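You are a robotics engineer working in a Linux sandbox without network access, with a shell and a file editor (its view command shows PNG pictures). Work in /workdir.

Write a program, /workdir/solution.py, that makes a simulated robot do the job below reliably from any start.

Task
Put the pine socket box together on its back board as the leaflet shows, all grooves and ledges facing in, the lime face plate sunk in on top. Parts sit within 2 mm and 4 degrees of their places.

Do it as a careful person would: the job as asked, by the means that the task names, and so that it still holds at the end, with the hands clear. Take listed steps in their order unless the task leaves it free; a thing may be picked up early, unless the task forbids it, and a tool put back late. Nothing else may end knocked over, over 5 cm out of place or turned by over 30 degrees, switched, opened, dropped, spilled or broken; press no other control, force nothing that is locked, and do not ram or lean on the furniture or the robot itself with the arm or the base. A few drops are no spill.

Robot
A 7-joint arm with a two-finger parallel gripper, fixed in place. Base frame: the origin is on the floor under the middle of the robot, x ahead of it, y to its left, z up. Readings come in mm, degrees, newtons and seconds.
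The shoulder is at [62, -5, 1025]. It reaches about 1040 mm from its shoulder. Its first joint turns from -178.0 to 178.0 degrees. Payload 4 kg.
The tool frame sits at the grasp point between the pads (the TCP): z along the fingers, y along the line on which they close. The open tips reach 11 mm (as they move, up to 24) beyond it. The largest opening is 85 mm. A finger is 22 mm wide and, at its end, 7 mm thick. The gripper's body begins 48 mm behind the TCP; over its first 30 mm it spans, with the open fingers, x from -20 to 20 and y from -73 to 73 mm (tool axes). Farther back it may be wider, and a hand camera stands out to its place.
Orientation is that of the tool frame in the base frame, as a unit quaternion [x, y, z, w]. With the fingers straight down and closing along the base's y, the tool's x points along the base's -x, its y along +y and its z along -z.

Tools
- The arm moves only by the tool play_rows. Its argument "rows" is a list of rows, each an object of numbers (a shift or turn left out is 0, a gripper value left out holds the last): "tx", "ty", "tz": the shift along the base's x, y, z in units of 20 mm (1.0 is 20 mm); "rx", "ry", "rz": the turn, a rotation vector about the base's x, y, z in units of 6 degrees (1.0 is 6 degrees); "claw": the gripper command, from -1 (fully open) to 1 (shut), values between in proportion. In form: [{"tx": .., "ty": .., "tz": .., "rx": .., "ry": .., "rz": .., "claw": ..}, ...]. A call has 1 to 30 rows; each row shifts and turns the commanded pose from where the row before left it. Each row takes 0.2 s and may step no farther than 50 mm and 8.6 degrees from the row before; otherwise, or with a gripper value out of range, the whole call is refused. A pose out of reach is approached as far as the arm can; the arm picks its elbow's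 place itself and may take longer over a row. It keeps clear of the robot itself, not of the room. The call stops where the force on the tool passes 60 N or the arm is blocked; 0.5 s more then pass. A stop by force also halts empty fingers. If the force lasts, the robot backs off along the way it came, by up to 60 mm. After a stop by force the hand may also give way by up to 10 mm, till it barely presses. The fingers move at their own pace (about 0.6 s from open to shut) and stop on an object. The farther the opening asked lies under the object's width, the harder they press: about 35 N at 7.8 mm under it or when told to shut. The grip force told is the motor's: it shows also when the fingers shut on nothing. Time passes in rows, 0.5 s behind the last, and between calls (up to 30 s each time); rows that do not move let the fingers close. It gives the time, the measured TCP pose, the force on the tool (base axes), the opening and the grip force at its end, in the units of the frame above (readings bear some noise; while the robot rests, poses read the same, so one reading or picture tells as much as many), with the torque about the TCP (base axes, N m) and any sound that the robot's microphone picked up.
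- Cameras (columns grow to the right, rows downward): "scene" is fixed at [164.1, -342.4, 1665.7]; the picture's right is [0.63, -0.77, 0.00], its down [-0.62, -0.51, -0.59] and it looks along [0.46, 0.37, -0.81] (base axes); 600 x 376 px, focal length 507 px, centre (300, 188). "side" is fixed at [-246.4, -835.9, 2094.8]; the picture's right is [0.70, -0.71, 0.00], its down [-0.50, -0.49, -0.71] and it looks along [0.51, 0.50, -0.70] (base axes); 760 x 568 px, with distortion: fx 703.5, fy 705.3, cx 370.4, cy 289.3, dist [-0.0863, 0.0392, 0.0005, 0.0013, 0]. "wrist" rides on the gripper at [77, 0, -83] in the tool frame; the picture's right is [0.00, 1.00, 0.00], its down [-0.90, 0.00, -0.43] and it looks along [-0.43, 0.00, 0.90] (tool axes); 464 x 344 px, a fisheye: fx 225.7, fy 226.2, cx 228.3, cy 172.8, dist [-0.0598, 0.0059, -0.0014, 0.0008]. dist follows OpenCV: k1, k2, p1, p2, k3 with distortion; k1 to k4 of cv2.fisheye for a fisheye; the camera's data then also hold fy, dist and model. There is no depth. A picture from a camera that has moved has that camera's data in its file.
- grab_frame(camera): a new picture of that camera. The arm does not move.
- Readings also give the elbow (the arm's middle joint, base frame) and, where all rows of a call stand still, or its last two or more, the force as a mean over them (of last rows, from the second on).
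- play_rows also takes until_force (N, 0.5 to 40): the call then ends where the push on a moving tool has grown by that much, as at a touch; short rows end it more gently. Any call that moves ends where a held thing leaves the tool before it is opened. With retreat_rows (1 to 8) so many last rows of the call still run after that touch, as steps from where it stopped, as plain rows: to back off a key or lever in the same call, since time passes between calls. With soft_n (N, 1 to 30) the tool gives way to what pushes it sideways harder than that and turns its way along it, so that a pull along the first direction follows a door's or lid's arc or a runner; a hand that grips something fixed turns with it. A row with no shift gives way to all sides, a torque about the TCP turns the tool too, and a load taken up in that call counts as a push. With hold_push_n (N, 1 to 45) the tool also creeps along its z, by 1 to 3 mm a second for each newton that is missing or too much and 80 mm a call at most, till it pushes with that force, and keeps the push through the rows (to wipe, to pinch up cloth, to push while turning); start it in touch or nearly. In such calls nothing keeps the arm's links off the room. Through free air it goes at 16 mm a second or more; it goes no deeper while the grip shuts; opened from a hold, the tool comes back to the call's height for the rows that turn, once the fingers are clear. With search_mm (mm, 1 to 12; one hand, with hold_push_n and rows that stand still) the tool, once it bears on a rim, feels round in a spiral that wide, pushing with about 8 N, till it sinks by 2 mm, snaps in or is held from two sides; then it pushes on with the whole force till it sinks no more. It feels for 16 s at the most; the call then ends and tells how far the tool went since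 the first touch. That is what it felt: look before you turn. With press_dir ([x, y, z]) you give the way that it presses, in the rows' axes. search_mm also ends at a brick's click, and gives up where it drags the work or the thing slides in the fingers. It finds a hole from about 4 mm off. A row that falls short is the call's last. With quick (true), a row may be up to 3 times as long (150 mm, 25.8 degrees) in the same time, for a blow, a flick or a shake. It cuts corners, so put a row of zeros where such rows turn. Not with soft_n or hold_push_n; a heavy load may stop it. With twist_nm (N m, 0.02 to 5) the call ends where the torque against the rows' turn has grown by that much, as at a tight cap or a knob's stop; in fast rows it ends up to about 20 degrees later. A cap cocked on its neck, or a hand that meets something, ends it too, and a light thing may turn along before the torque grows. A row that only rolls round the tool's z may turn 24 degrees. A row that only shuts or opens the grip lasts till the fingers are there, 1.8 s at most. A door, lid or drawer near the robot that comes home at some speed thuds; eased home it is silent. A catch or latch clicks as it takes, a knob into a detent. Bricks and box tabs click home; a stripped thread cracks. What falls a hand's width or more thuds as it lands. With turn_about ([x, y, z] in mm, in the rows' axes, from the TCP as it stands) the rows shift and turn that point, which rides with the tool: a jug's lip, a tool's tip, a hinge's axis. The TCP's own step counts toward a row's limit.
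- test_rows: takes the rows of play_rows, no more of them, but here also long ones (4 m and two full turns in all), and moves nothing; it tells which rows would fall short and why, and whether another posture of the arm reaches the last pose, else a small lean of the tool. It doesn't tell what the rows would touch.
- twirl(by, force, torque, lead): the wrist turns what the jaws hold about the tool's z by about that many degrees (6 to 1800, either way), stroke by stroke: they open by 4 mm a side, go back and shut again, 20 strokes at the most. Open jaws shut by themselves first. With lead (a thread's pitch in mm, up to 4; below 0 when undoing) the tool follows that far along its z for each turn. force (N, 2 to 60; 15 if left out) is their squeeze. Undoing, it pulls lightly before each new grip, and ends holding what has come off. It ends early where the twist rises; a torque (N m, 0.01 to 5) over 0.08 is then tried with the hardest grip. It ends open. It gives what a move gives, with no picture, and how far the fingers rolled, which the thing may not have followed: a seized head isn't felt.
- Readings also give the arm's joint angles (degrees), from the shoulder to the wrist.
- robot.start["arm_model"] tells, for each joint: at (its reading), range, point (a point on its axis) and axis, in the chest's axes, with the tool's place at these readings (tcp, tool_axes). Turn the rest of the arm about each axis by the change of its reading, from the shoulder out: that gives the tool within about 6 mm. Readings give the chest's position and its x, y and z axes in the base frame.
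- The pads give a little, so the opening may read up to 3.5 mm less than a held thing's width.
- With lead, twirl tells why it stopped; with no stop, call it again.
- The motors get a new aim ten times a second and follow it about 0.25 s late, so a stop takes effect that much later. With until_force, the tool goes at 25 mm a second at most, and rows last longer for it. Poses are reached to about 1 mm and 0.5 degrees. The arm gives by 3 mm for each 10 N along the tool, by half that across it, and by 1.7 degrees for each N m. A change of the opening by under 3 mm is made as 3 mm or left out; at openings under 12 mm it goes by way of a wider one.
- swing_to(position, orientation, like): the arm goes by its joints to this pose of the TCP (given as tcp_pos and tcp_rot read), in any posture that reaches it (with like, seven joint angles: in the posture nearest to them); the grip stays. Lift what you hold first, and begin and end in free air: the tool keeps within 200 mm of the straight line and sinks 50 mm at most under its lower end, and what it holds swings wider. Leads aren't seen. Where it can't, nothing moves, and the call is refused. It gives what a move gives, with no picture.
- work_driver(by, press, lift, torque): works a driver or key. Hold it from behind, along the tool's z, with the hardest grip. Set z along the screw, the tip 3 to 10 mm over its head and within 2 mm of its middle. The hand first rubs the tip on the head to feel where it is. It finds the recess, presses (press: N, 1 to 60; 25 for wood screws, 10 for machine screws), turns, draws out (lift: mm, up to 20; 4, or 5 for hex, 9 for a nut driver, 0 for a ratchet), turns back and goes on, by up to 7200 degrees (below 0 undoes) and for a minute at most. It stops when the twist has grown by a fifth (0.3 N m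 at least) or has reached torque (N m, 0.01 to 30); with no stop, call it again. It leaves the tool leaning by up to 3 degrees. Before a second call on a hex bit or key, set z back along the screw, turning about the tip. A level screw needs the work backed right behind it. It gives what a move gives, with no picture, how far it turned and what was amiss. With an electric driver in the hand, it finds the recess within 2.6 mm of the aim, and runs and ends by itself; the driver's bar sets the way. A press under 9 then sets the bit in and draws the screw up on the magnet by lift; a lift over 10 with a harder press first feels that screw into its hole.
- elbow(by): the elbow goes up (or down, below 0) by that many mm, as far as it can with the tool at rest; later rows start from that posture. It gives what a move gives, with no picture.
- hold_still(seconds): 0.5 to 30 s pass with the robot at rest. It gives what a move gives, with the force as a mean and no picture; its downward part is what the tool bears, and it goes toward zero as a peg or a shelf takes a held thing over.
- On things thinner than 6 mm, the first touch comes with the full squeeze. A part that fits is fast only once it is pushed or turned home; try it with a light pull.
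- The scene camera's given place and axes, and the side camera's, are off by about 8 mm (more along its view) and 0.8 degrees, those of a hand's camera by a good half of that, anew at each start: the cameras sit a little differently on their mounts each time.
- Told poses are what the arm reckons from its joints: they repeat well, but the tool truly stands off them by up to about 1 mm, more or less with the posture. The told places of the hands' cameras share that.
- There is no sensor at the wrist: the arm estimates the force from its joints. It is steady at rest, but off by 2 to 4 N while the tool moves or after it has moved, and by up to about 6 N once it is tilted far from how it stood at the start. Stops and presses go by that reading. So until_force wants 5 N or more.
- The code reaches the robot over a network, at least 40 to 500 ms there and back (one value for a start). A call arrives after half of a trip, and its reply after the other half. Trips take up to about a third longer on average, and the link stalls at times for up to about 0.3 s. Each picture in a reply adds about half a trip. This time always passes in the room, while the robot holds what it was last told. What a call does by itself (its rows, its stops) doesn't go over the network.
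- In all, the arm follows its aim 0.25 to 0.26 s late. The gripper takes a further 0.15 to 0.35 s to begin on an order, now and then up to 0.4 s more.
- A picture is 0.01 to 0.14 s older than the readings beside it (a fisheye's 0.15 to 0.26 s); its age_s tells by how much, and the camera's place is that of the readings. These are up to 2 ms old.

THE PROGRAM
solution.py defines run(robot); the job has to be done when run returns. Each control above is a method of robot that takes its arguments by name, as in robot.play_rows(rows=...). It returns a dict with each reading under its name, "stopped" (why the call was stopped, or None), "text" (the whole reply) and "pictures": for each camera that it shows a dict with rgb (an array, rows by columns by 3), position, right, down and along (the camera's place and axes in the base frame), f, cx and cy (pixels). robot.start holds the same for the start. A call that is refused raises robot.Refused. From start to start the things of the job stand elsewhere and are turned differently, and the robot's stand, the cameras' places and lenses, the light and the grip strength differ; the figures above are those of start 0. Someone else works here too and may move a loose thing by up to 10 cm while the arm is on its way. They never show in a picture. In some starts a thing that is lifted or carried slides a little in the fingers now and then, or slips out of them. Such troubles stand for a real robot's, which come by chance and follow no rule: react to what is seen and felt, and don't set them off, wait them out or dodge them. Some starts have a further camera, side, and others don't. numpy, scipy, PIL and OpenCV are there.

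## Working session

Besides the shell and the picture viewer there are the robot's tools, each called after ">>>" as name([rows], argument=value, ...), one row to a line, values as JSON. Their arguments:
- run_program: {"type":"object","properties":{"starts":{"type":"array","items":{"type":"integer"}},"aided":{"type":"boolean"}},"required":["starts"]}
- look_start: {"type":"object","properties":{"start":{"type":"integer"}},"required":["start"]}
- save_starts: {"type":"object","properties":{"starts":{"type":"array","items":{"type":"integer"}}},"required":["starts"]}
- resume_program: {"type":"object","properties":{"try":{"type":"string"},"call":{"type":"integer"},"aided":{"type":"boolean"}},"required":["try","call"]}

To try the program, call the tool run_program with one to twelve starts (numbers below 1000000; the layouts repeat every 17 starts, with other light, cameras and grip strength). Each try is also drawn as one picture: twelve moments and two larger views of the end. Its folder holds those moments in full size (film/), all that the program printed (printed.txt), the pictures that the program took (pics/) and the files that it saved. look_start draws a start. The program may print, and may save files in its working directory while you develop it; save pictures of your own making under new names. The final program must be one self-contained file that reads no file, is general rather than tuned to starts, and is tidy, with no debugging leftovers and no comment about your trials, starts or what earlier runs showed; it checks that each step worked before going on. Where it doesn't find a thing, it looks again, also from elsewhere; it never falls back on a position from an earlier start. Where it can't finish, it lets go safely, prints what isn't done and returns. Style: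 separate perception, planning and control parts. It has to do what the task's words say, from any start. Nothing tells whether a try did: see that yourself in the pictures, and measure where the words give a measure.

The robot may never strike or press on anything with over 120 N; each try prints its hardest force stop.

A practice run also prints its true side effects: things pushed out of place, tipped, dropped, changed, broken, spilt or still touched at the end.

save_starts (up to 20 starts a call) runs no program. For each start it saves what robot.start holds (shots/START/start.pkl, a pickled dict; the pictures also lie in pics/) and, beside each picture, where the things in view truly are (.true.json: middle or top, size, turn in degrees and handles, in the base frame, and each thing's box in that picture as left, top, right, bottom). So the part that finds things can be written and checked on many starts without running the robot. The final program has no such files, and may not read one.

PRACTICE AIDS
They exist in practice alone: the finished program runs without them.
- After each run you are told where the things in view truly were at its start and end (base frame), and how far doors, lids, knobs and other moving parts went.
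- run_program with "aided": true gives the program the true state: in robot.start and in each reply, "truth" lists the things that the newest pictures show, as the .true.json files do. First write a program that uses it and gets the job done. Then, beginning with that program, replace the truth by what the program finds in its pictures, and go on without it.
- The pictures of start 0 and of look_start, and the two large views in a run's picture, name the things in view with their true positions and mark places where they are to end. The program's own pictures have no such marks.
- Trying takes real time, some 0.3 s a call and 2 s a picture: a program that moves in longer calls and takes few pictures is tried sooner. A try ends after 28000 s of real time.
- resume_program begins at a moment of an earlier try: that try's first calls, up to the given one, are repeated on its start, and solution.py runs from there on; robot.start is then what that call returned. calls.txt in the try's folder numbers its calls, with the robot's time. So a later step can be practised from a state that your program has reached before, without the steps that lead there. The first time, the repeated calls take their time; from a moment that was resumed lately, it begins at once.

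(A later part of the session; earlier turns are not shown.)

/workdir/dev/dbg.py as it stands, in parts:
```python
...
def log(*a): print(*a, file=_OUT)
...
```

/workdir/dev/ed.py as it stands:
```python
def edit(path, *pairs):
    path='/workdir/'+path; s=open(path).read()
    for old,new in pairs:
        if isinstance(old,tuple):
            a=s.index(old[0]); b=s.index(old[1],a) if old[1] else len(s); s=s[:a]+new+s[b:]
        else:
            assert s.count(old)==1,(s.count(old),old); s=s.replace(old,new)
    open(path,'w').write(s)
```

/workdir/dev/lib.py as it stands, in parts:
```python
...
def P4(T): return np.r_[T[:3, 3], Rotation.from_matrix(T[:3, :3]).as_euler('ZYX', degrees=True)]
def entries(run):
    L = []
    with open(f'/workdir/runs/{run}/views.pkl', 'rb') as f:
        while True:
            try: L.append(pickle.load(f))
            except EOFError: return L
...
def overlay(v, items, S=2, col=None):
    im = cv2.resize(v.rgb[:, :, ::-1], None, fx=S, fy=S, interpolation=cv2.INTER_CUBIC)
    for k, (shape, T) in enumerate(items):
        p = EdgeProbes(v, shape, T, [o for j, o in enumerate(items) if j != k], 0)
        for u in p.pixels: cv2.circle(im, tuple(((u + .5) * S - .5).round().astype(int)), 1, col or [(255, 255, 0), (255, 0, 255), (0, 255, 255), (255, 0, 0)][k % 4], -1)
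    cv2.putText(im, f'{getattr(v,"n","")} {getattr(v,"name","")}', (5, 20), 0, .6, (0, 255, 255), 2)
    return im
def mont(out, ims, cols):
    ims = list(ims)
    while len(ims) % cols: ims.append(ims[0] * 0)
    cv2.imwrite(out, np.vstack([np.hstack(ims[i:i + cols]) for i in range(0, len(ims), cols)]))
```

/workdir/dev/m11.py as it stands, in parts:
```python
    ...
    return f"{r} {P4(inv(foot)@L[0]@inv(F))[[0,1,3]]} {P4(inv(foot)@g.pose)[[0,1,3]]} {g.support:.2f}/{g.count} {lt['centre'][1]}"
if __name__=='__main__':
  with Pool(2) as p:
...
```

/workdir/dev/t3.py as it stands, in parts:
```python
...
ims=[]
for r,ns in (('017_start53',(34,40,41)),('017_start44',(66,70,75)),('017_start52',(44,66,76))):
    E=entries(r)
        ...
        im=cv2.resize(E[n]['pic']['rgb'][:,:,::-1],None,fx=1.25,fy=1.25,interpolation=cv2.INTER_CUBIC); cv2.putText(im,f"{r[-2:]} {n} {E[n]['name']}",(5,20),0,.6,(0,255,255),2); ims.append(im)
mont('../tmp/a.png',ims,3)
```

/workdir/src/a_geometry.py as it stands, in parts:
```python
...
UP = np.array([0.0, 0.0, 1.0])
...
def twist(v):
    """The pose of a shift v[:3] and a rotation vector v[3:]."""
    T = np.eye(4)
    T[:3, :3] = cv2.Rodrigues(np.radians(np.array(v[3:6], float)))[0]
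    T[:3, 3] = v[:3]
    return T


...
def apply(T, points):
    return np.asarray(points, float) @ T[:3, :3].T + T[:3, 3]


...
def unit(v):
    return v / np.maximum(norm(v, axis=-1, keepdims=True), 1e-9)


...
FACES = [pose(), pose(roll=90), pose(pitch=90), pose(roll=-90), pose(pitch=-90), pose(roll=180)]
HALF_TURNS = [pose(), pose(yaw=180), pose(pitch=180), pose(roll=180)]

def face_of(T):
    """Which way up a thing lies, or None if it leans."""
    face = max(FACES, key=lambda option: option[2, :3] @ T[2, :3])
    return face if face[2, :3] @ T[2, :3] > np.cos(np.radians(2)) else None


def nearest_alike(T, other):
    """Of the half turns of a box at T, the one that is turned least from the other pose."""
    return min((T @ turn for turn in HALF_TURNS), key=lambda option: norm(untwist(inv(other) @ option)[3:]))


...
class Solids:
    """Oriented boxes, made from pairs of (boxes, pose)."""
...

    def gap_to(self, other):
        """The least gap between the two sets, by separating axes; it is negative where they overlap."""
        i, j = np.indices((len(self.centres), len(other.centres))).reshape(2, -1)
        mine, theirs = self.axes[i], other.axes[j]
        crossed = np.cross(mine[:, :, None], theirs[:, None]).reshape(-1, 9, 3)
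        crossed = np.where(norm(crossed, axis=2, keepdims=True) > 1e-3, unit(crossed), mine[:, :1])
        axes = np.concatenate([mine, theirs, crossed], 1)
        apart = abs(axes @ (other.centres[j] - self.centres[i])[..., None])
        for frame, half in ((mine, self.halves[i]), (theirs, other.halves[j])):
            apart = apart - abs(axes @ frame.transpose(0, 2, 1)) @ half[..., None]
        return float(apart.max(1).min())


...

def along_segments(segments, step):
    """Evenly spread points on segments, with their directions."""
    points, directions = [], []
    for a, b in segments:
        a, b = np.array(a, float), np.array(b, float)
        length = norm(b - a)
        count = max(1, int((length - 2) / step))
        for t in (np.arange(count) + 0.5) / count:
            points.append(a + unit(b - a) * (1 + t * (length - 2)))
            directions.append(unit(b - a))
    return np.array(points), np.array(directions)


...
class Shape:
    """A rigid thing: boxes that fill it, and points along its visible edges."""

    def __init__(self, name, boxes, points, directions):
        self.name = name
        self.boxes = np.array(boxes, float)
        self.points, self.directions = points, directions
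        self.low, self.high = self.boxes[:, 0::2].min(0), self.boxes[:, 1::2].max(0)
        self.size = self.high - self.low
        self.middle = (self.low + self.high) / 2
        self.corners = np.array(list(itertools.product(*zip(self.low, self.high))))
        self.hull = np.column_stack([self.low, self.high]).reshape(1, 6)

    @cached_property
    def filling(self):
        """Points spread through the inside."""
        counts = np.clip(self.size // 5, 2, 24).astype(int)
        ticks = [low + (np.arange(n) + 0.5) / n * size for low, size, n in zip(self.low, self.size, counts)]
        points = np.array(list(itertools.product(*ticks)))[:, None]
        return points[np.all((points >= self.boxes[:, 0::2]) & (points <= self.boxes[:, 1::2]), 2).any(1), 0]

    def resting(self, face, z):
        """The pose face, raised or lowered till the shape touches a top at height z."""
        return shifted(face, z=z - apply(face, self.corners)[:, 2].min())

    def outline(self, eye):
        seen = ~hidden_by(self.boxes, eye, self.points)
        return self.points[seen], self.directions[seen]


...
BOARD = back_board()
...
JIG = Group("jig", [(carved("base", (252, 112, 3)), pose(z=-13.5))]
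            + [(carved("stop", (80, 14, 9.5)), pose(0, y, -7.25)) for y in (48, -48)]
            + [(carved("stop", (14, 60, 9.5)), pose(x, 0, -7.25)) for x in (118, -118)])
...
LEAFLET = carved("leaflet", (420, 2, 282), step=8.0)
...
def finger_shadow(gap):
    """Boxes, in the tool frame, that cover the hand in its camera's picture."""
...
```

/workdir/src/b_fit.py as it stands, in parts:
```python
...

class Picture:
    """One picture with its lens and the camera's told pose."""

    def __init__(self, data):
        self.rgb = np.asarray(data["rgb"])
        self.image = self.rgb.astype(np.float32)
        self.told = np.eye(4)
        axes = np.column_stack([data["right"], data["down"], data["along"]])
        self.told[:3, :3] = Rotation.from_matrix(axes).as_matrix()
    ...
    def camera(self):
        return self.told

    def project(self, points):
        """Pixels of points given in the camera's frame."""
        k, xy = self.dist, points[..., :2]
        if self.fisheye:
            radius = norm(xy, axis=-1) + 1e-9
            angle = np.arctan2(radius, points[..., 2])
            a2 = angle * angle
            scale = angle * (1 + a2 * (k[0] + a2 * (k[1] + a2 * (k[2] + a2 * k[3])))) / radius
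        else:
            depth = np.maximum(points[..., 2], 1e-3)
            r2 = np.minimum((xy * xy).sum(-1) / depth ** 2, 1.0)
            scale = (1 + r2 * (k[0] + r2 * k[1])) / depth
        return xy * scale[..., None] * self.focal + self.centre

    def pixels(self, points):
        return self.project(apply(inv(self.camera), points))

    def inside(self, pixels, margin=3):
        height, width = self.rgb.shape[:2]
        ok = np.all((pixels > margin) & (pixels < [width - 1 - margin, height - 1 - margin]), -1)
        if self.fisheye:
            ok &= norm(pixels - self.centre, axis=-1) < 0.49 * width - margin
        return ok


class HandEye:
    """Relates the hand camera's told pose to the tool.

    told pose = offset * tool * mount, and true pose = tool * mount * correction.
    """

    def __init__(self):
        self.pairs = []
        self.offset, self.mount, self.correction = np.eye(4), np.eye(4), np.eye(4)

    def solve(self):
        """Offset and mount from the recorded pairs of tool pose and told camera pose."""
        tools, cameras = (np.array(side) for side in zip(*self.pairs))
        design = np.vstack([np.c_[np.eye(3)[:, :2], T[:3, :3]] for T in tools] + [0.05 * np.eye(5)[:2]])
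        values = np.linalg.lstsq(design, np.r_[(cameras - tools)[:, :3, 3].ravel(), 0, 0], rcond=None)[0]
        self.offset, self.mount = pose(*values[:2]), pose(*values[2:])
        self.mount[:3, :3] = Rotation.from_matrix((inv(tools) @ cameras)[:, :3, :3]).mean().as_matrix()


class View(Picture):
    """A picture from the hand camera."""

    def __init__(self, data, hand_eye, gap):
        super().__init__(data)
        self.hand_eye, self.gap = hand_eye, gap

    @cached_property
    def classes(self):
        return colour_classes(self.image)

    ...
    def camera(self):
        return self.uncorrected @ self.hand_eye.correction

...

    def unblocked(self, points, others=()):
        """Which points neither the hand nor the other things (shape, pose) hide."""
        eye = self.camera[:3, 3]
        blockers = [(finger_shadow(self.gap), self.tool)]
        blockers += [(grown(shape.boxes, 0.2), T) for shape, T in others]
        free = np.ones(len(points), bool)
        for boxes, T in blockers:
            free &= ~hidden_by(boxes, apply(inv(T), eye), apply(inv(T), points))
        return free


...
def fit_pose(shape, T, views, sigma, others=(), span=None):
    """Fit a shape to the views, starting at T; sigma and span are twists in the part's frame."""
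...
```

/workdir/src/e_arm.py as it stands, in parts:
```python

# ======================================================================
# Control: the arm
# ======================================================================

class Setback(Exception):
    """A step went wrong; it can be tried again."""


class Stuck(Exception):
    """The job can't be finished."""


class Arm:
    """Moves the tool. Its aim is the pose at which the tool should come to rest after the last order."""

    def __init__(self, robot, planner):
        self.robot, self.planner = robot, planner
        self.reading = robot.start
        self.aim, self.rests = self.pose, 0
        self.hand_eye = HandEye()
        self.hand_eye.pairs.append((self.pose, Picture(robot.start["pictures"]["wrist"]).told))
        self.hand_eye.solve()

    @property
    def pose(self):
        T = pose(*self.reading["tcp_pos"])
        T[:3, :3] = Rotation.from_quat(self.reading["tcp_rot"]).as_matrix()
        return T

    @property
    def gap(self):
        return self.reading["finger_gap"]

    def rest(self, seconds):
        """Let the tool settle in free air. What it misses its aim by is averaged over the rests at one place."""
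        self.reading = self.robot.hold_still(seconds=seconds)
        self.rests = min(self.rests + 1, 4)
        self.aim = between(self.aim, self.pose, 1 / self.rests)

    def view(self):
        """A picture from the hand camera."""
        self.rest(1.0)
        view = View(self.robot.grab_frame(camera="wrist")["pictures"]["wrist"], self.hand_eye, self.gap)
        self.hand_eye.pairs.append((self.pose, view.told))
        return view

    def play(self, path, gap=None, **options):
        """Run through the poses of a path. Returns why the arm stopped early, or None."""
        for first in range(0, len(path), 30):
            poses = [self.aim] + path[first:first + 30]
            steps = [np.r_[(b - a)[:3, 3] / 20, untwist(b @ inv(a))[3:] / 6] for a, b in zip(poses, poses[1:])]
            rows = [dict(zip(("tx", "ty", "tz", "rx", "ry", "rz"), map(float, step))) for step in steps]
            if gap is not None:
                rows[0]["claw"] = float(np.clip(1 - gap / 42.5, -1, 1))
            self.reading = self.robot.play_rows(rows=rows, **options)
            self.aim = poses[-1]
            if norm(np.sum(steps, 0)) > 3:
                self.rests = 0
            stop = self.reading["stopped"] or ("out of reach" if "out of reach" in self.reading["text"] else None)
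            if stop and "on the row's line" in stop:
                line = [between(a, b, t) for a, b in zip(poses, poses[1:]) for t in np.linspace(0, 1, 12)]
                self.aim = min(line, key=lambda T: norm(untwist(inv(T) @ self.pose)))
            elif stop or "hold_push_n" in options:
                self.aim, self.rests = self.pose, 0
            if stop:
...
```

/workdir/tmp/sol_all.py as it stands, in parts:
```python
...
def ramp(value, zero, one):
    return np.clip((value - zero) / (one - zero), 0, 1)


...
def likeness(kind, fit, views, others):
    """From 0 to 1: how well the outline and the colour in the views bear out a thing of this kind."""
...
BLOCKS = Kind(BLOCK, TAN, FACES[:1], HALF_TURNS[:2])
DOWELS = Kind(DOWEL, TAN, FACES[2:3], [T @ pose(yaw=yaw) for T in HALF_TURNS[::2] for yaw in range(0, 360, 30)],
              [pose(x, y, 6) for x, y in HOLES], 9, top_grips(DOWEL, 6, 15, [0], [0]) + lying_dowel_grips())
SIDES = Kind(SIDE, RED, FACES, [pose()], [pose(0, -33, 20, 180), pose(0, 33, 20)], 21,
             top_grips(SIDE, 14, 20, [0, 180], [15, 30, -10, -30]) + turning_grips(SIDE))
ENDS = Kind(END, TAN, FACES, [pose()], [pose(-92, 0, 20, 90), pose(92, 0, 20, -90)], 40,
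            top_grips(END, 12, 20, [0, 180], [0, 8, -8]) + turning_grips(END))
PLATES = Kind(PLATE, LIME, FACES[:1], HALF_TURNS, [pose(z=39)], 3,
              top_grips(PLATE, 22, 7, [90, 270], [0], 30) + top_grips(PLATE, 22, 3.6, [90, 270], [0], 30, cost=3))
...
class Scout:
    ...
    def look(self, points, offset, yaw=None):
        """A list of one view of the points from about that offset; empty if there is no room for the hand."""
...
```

View /workdir/tmp/a.png

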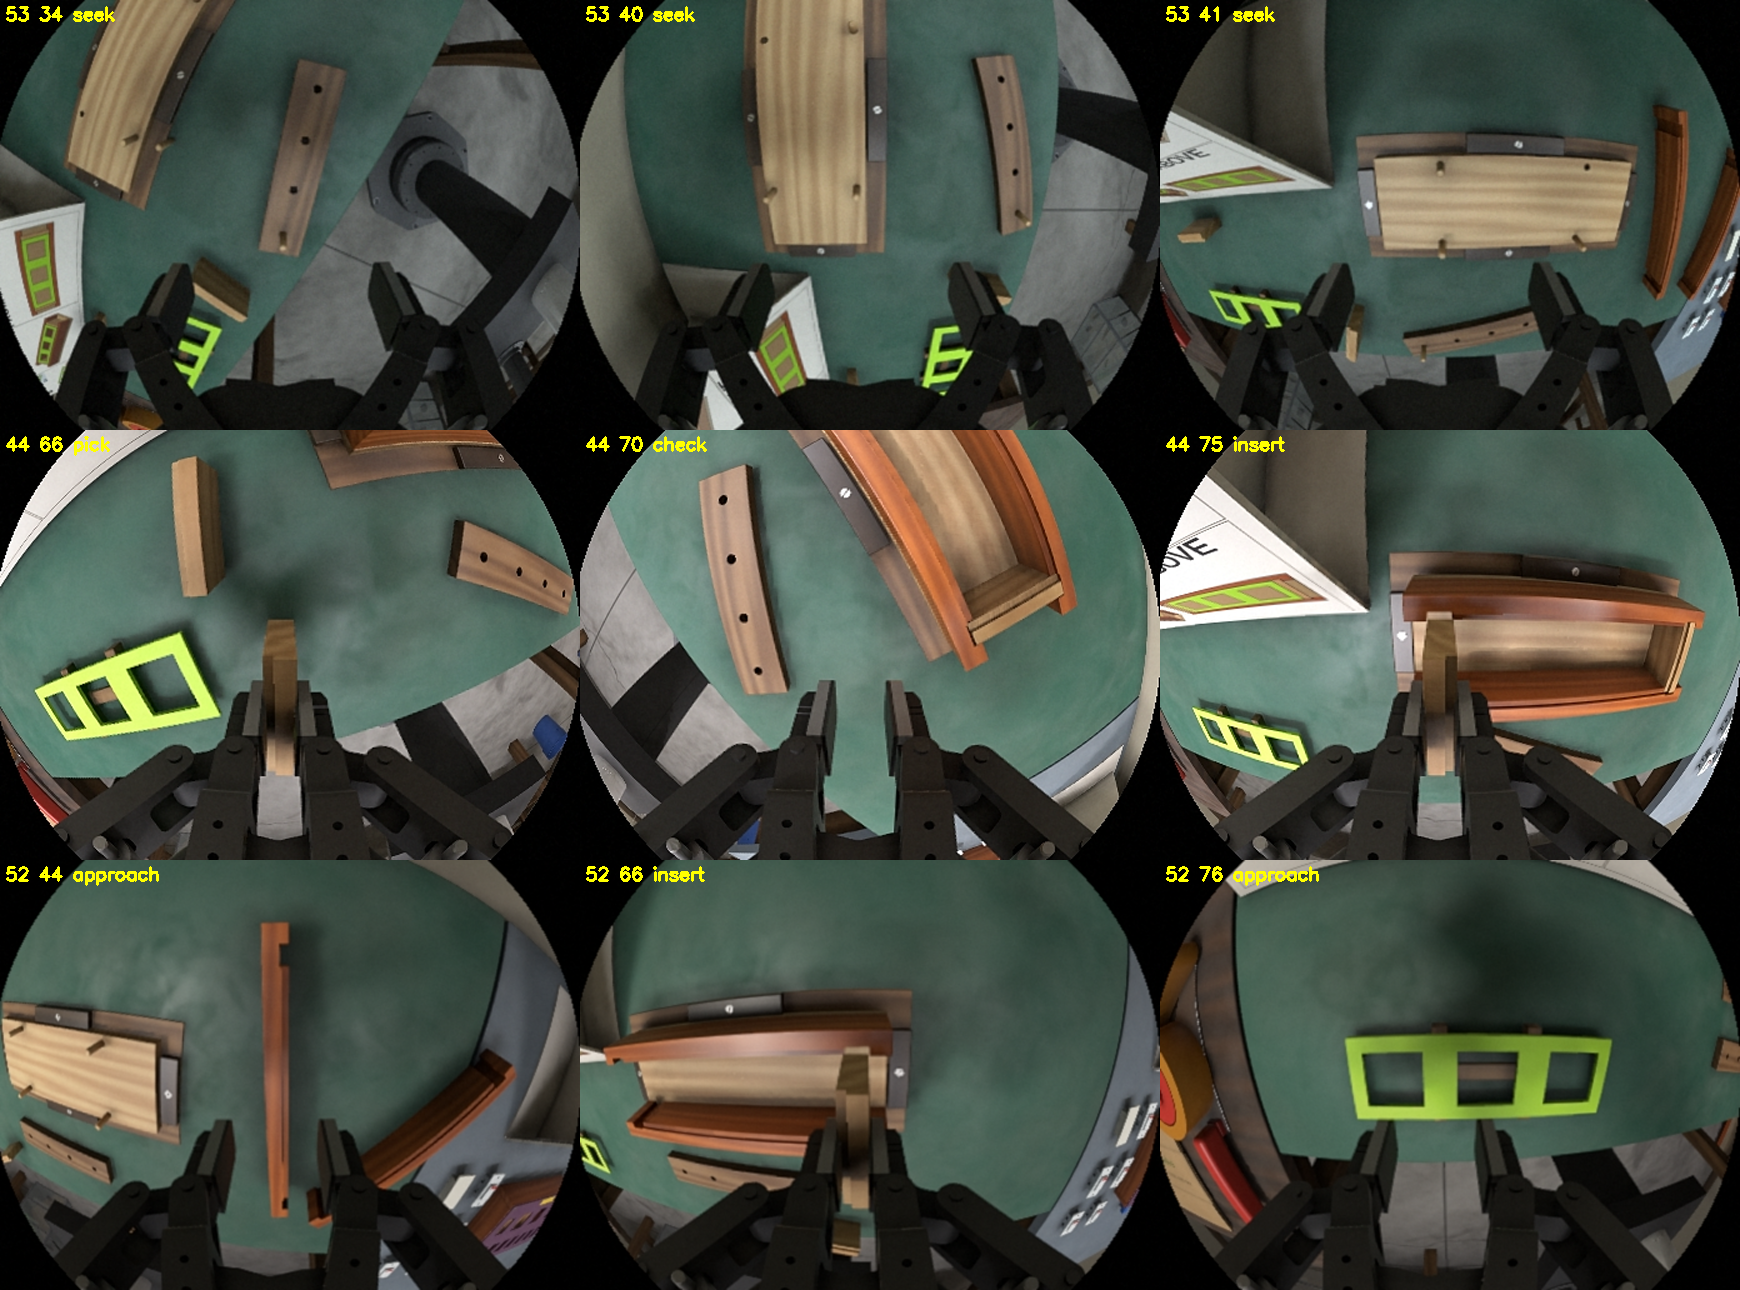

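```bash
cd /workdir/dev; cp -r ../src ../src_017; python3 - <<'E'
from ed import edit
# ---------------- geometry
edit('src/a_geometry.py',
('''def face_of(T):
    """Which way up a thing lies, or None if it leans."""
    face = max(FACES, key=lambda option: option[2, :3] @ T[2, :3])
    return face if face[2, :3] @ T[2, :3] > np.cos(np.radians(2)) else None
''','''def face_of(T, tolerance=0.5):
    """Which way up a thing lies, or None if it leans."""
    face = max(FACES, key=lambda option: option[2, :3] @ T[2, :3])
    return face if face[2, :3] @ T[2, :3] > np.cos(np.radians(tolerance)) else None


def levelled(T):
    """The pose turned, about its origin, by the least that makes it lie on one of its faces."""
    up = T[:3, :3] @ face_of(T, 90)[2, :3]
    return T @ twist(np.r_[0, 0, 0, unit(np.cross(up, UP)) @ T[:3, :3] * np.degrees(np.arccos(min(up[2], 1)))])
'''),
(('    def gap_to(self, other):','def along_segments'),'''    @property
    def tops(self):
        return self.centres[:, 2] + (abs(self.axes[:, :, 2]) * self.halves).sum(1)

    def gaps_to(self, other):
        """The gap to each box of the other set, by separating axes; it is negative where they overlap."""
        i, j = np.indices((len(self.centres), len(other.centres))).reshape(2, -1)
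        mine, theirs = self.axes[i], other.axes[j]
        crossed = np.cross(mine[:, :, None], theirs[:, None]).reshape(-1, 9, 3)
        crossed = np.where(norm(crossed, axis=2, keepdims=True) > 1e-3, unit(crossed), mine[:, :1])
        axes = np.concatenate([mine, theirs, crossed], 1)
        apart = abs(axes @ (other.centres[j] - self.centres[i])[..., None])
        for frame, half in ((mine, self.halves[i]), (theirs, other.halves[j])):
            apart = apart - abs(axes @ frame.transpose(0, 2, 1)) @ half[..., None]
        return apart.max(1).reshape(len(self.centres), -1).min(0)

    def gap_to(self, other):
        return float(self.gaps_to(other).min())


def crossings(boxes, origins, rays):
    """How far along each ray it enters and leaves each of some boxes (x0, x1, y0, y1, z0, z1)."""
    rays = np.where(np.abs(rays) < 1e-8, 1e-8, rays)[:, None]
    low, high = ((boxes[:, side::2] - origins[:, None]) / rays for side in (0, 1))
    return np.minimum(low, high).max(2), np.maximum(low, high).min(2)


def hidden_by(boxes, eye, points):
    """Which points a set of boxes hides from the eye."""
    enter, leave = crossings(boxes, points, unit(eye - points))
    return (np.minimum(leave, norm(eye - points, axis=1)[:, None]) > np.maximum(enter, 0.3) + 1e-6).any(1)


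'''),
('''    def resting(self, face, z):''','''    @cached_property
    def ribs(self):
        """The twelve edges of the hull: points along each, and the numbers of the two faces that meet in it."""
        points, faces = [], []
        for a, b in itertools.combinations(self.corners, 2):
            if np.count_nonzero(a != b) == 1:
                points.append(np.linspace(0.88 * a + 0.12 * b, 0.12 * a + 0.88 * b, 4))
                faces.append([axis + 3 * (a[axis] == self.high[axis]) for axis in np.flatnonzero(a == b)])
        return np.array(points), np.array(faces)

    def resting(self, face, z):'''))
# ---------------- views
edit('src/b_fit.py',
(('class Picture:','class HandEye:'),''),
(('class View(Picture):','    @cached_property'),'''class View:
    """A picture from the hand camera, with its fisheye lens and its told pose."""

    def __init__(self, data, hand_eye, gap):
        self.hand_eye, self.gap = hand_eye, gap
        self.image = np.asarray(data["rgb"], np.float32)
        self.told = pose(*data["position"])
        axes = np.column_stack([data["right"], data["down"], data["along"]])
        self.told[:3, :3] = Rotation.from_matrix(axes).as_matrix()
        self.focal = np.array([data["f"], data.get("fy", data["f"])])
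        self.centre = np.array([data["cx"], data["cy"]])
        self.dist = np.r_[data.get("dist", ()), np.zeros(4)]

'''),
('''    def unblocked(self, points, others=()):
''','''    def project(self, points):
        """Pixels of points given in the camera's frame."""
        k, radius = self.dist, np.hypot(points[..., 0], points[..., 1]) + 1e-9
        angle = np.arctan2(radius, points[..., 2])
        a2 = angle * angle
        scale = angle * (1 + a2 * (k[0] + a2 * (k[1] + a2 * (k[2] + a2 * k[3])))) / radius
        return points[..., :2] * scale[..., None] * self.focal + self.centre

    def pixels(self, points):
        return self.project(apply(inv(self.camera), points))

    def rays(self, pixels):
        """The directions, in the base frame, in which some pixels look."""
        xy, angles = (pixels - self.centre) / self.focal, np.linspace(0, 1.5, 300)
        radii = (self.project(np.c_[np.sin(angles), 0 * angles, np.cos(angles)]) - self.centre) / self.focal
        angle = np.interp(norm(xy, axis=1), radii[:, 0], angles)[:, None]
        return np.hstack([unit(xy) * np.sin(angle), np.cos(angle)]) @ self.camera[:3, :3].T

    def inside(self, pixels, margin=3):
        height, width = self.image.shape[:2]
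        return (np.all((pixels > margin) & (pixels < [width - 1 - margin, height - 1 - margin]), -1)
                & (norm(pixels - self.centre, axis=-1) < 0.49 * width - margin))

    def unblocked(self, points, others=()):
'''))
edit('src/e_arm.py',('Picture(robot.start["pictures"]["wrist"]).told','View(robot.start["pictures"]["wrist"], self.hand_eye, self.gap).told'))
open('/workdir/src/c_hunt.py','w').write('''

# ======================================================================
# Perception: finding a thing that has fallen, however it lies
# ======================================================================

class Novelty:
    """The edges in a view that border on one colour and that the known things don't account for.

    Its maps have half the picture's resolution, and one layer for each direction of an edge.
    """

    DIRECTIONS = 8

    def __init__(self, view, colour, others):
        self.view, self.eye = view, view.camera[:3, 3]
        rows, columns = np.array(view.image.shape[:2]) // 2
        pixels = 2 * np.indices((columns, rows)).T.reshape(-1, 2) + 0.5
        rays, depth = view.rays(pixels), 900.0 * view.inside(pixels)
        for boxes, T in [(finger_shadow(view.gap), view.tool)] + [(shape.boxes, T) for shape, T in others]:
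            enter, leave = crossings(boxes, apply(inv(T), self.eye)[None], rays @ T[:3, :3])
            depth = np.minimum(depth, np.where((enter > 0) & (leave > enter), enter, np.inf).min(1))
        self.depth = depth.reshape(rows, columns)
        self.colour = cv2.resize(view.classes[..., colour], (columns, rows), interpolation=cv2.INTER_AREA)

        smooth = cv2.GaussianBlur(view.image, (0, 0), 0.7)
        slope = cv2.Sobel(smooth, -1, 1, 0) / 8 + 1j * cv2.Sobel(smooth, -1, 0, 1) / 8
        doubled = np.square(slope).sum(2)[:2 * rows, :2 * columns]
        turns = np.exp(-2j * np.pi * np.arange(self.DIRECTIONS) / self.DIRECTIONS)
        aligned = ramp((-doubled[..., None] * turns).real / (abs(doubled[..., None]) + 1e-6), 0.3, 0.85)
        strength = ramp(np.sqrt(abs(doubled)), 5, 22)[..., None]
        edges = (aligned * strength).reshape(rows, 2, columns, 2, -1).mean((1, 3))
        known = ndimage.binary_dilation(abs(ndimage.laplace(self.depth)) > 0.6, iterations=0 + 1)
        self.edges = (edges * (~known * ndimage.maximum_filter(self.colour, 5))[..., None]).astype(np.float32)
        self.known = known

    def spread(self, radius):
        """The edge maps, with each edge reaching about that many cells to its sides."""
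        wide = ndimage.maximum_filter(self.edges, (2 * radius + 1, 2 * radius + 1, 1))
        return ndimage.gaussian_filter(wide, (0.6 * radius, 0.6 * radius, 0))

    def cells(self, points):
        """Row and column of some points, and whether nothing known hides them."""
        cell = np.clip(self.view.pixels(points) / 2 + 0.25, 0, np.array(self.depth.shape[::-1]) - 1).astype(int)
        row, column = cell[..., 1], cell[..., 0]
        return row, column, norm(points - self.eye, axis=-1) < self.depth[row, column] + 3

    def tally(self, shape, poses, edges):
        """For each pose, sums over the hull's silhouette and over the inside: borne out, in sight, and in all."""
        def placed(points):
            return np.einsum("nij,...j->n...i", poses[:, :3, :3], points) + poses[:, :3, 3].reshape(
                -1, *[1] * (points.ndim - 1), 3)

        ribs, faces = shape.ribs
        eye = np.einsum("nji,nj->ni", poses[:, :3, :3], self.eye - poses[:, :3, 3])
        facing = np.hstack([eye < shape.low, eye > shape.high])
        points = placed(ribs)
        run = np.diff(self.view.pixels(points[:, :, ::3]), axis=2)
        weight = (facing[:, faces[:, 0]] ^ facing[:, faces[:, 1]])[..., None] * norm(run, axis=3) ** 0.7 * np.ones(4)
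        layer = np.rint(np.arctan2(run[..., 1], run[..., 0]) * self.DIRECTIONS / np.pi).astype(int) % self.DIRECTIONS
        row, column, free = self.cells(points)
        rim = [(weight * value).sum((1, 2)) for value in (edges[row, column, layer] * free, free, 1)]
        row, column, free = self.cells(placed(shape.filling[np.linspace(0, len(shape.filling) - 1, 14).astype(int)]))
        return np.array([rim, [(self.colour[row, column] * free).sum(1), free.sum(1), np.full(len(poses), 14)]])


class Hunt:
    """A random search, from coarse to fine, for the pose of a thing among the novel edges of some views."""

    def __init__(self, kind, views, others):
        self.shape, self.random = kind.shape, np.random.default_rng(0)
        self.novelties = [Novelty(view, kind.colour, others) for view in views]

    def scores(self, poses, radius):
        maps, found = [novelty.spread(radius) for novelty in self.novelties], []
        for batch in np.array_split(poses, len(poses) // 2000 + 1):
            sums = sum(novelty.tally(self.shape, batch, edges) for novelty, edges in zip(self.novelties, maps))
            rim, inside = sums[:, 0] / (0.7 * sums[:, 1] + 0.3 * sums[:, 2])
            found.append((rim + 0.05) * inside)
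        return np.concatenate(found)

    def scatter(self, point, radius, count):
        """Random poses over the table round a point, mostly where all views have novel edges; half of them level."""
        places = point + self.random.uniform([-radius, -radius, 1], [radius, radius, 80], (300000, 3))
        interest, witnesses = 0.0, 0.0
        for novelty in self.novelties:
            row, column, free = novelty.cells(places)
            near = ndimage.maximum_filter(novelty.edges.max(2), int(np.median(self.shape.size) * 0.7) + 1)
            interest, witnesses = interest + np.log(near[row, column] + 0.02) * free, witnesses + free
        chance = np.exp(4 * (interest - 0.5) / (witnesses + 0.5)) * (witnesses > 0) + 1e-12
        tilts = self.random.normal(size=(count, 3)) * [22, 22, 0] * self.random.choice([0, 0, 0.3, 1], (count, 1))
        turns = (Rotation.from_rotvec(self.random.uniform(0, 180, (count, 1)) * UP, degrees=True)
                 * Rotation.from_rotvec(tilts, degrees=True))
        poses = np.array(FACES[:3])[self.random.integers(3, size=count)]
        poses[:, :3, :3] = turns.as_matrix() @ poses[:, :3, :3]
        poses[:, :3, 3] = self.random.choice(places, count, p=chance / chance.sum())
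        return poses[poses[:, 2, 3] - abs(poses[:, 2, :3]) @ self.shape.high > point[2] - 8]

    def climb(self, poses, radius, keep):
        """The best of some poses, each improved by a few rounds of random steps."""
        poses = poses[np.argsort(-self.scores(poses, radius))[:keep]]
        levers = np.sqrt(self.shape.high @ self.shape.high - self.shape.high ** 2)
        for _ in range(4):
            moves = self.random.normal(size=(len(poses), 12, 6)) * (0.8 * radius + 0.8)
            moves *= self.random.choice([0, 0.5, 1.5], moves.shape)
            moves[:, 0] = 0
            steps = np.tile(np.eye(4), (moves.size // 6, 1, 1))
            steps[:, :3, :3] = Rotation.from_rotvec(moves.reshape(-1, 6)[:, 3:] / levers).as_matrix()
            steps[:, :3, 3] = moves.reshape(-1, 6)[:, :3]
            trials = poses[:, None] @ steps.reshape(-1, 12, 4, 4)
            scores = self.scores(trials.reshape(-1, 4, 4), radius).reshape(-1, 12)
            poses = trials[np.arange(len(poses)), scores.argmax(1)]
        return poses[np.argsort(-scores.max(1))]

    def proposals(self, point, radius, count):
        """Some different poses round a point on the table that the views suggest, best first."""
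        poses, kept = self.scatter(point, radius, 30000), []
        for blur, keep in ((4, 200), (2, 80), (1, 40), (0, 30)):
            poses = self.climb(poses, blur, keep)
        for T in poses:
            if all(abs(apply(nearest_alike(T, other) - other, self.shape.corners)).max() > 8 for other in kept):
                kept.append(T)
        return kept[:count]


def at_rest(shape, T, supports):
    """A fitted pose put right by what it can stand on; None if it hangs in the air or is sunk in something."""
    if isinstance(shape, Peg):
        axis = T[:3, 2] * np.copysign(1, T[2, 2])
        T = pose(*T[:3, 3], np.degrees(np.arctan2(axis[1], axis[0])), np.degrees(np.arccos(min(axis[2], 1))))
    if abs(apply(levelled(T) - T, shape.corners)).max() < 1.8:
        level = levelled(T)
        bottom = apply(level, shape.corners)[:, 2].min()
        tops = supports.tops[Solids([(shape.hull, level)]).gaps_to(supports) < 2.5]
        T = next((shape.resting(level, top) for top in sorted(tops, key=lambda top: abs(top - bottom))
                  if abs(top - bottom) < 2.5), T)
    return T if abs(Solids([(shape.boxes, T)]).gap_to(supports)) < 3.5 else None


def find_fallen(kind, views, others, point, radius):
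    """(merit, pose) of the best match for a thing anywhere round a point on the table."""
    hunt, supports = Hunt(kind, views, others), Solids([(shape.boxes, T) for shape, T in others])
    best = 0.0, None
    for T in hunt.proposals(point, radius, 5):
        fits = [fit_pose(kind.shape, T @ turn, views, (3, 3, 3, 6, 6, 6), others, span=(3, 3, 3, 0, 0, 0))
                for turn in (HALF_TURNS if kind.handed else HALF_TURNS[:1])]
        fit = max(fits, key=lambda option: option.support)
        T = at_rest(kind.shape, fit.pose, supports)
        if T is not None:
            merit = likeness(kind, fit, views, others) * min(1, hunt.scores(T[None], 1)[0] / 0.3)
            best = max(best, (merit, T), key=lambda match: match[0])
    return best
''')
E
sed -i 's/v.rgb\[:, :, ::-1\]/v.image.astype(np.uint8)[:, :, ::-1]/' lib.py
cat > h1.py <<'E'
from lib import *
import time
K={k.name:k for k in (BLOCKS,DOWELS,SIDES,ENDS,PLATES)}
def setup(run,ns):
    E=entries(run); V=[]
    for n in ns:
        e=E[n]; h=HandEye(); h.offset,h.mount,h.correction=e['he']; v=View(e['pic'],h,e['gap']); v.n=n; v.name=e['name']; v.truth=e['truth']; V.append(v)
    return E,V
if __name__=='__main__':
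  for run,ns,idx,pt in (('017_start53',(33,34,35),None,(664,80)),('017_start53',(39,40,41),None,(754,84))):
    E,V=setup(run,ns); e=E[ns[-1]]; b=e['board']; level=b[2,3]-15
    th=[(K[t[0]].shape,t[1]) for t in e['things'] if not (t[0]=='dowel' and t[1][2,3]>775)]
    others=th+[(BOARD,b),(JIG,b),(Shape('t',[[-218,218,-474,474,-60,0]],None,None),pose(b[0,3]-4,b[1,3]+110,level))]+[(LEAFLET,T) for T in e['leaflet']]
    t0=time.time(); H=Hunt(DOWELS,V,others); t1=time.time(); P=H.proposals(np.r_[pt,level],130,5); t2=time.time()
    print(t1-t0,t2-t1)
    for T in P: print(P4(T),H.scores(T[None],0),H.scores(T[None],1))
    print([t['centre'] for t in e['truth'] if t['name']=='dowel'])
    m,T=find_fallen(DOWELS,V,others,np.r_[pt,level],130); print(m,T is not None and P4(T))
    if ns[0]==33: ims=[np.dstack([N.known*90,N.edges.max(2)*255,N.edges.max(2)*255]).astype(np.uint8).repeat(2,0).repeat(2,1) for N in H.novelties]+[v.image.astype(np.uint8)[:,:,::-1] for v in V]
  mont('../tmp/a.png',ims,3)
E
python3 h1.py
```

```text
1.9335877895355225 3.0030784606933594
[760.27 190.82 808.88 101.93  -5.34  23.07] [0.38] [0.55]
[564.94  29.38 764.16 112.14 -10.9    4.54] [0.3] [0.46]
[567.15  29.73 764.75  17.08  12.99   9.74] [0.29] [0.45]
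[568.21  25.13 766.58 -78.89  34.39 165.09] [0.21] [0.39]
[[542.0, 108.0, 759.0], [659.0, 78.0, 755.0], [688.0, -36.0, 761.0], [687.0, 84.0, 761.0]]
0.7295931 [757.8  191.39 809.13  -0.85  28.31   0.  ]
1.5891449451446533 2.9134347438812256
[753.73  84.6  769.11 162.7   -0.43  -0.86] [0.34] [0.49]
[755.69  84.66 768.61  93.05   0.3    8.24] [0.33] [0.48]
[[542.0, 108.0, 759.0], [753.0, 85.0, 761.0], [688.0, -36.0, 761.0], [687.0, 84.0, 761.0]]
0.6891110657799665 [ 752.9    84.24  769.55 -153.49    0.      0.  ]
```

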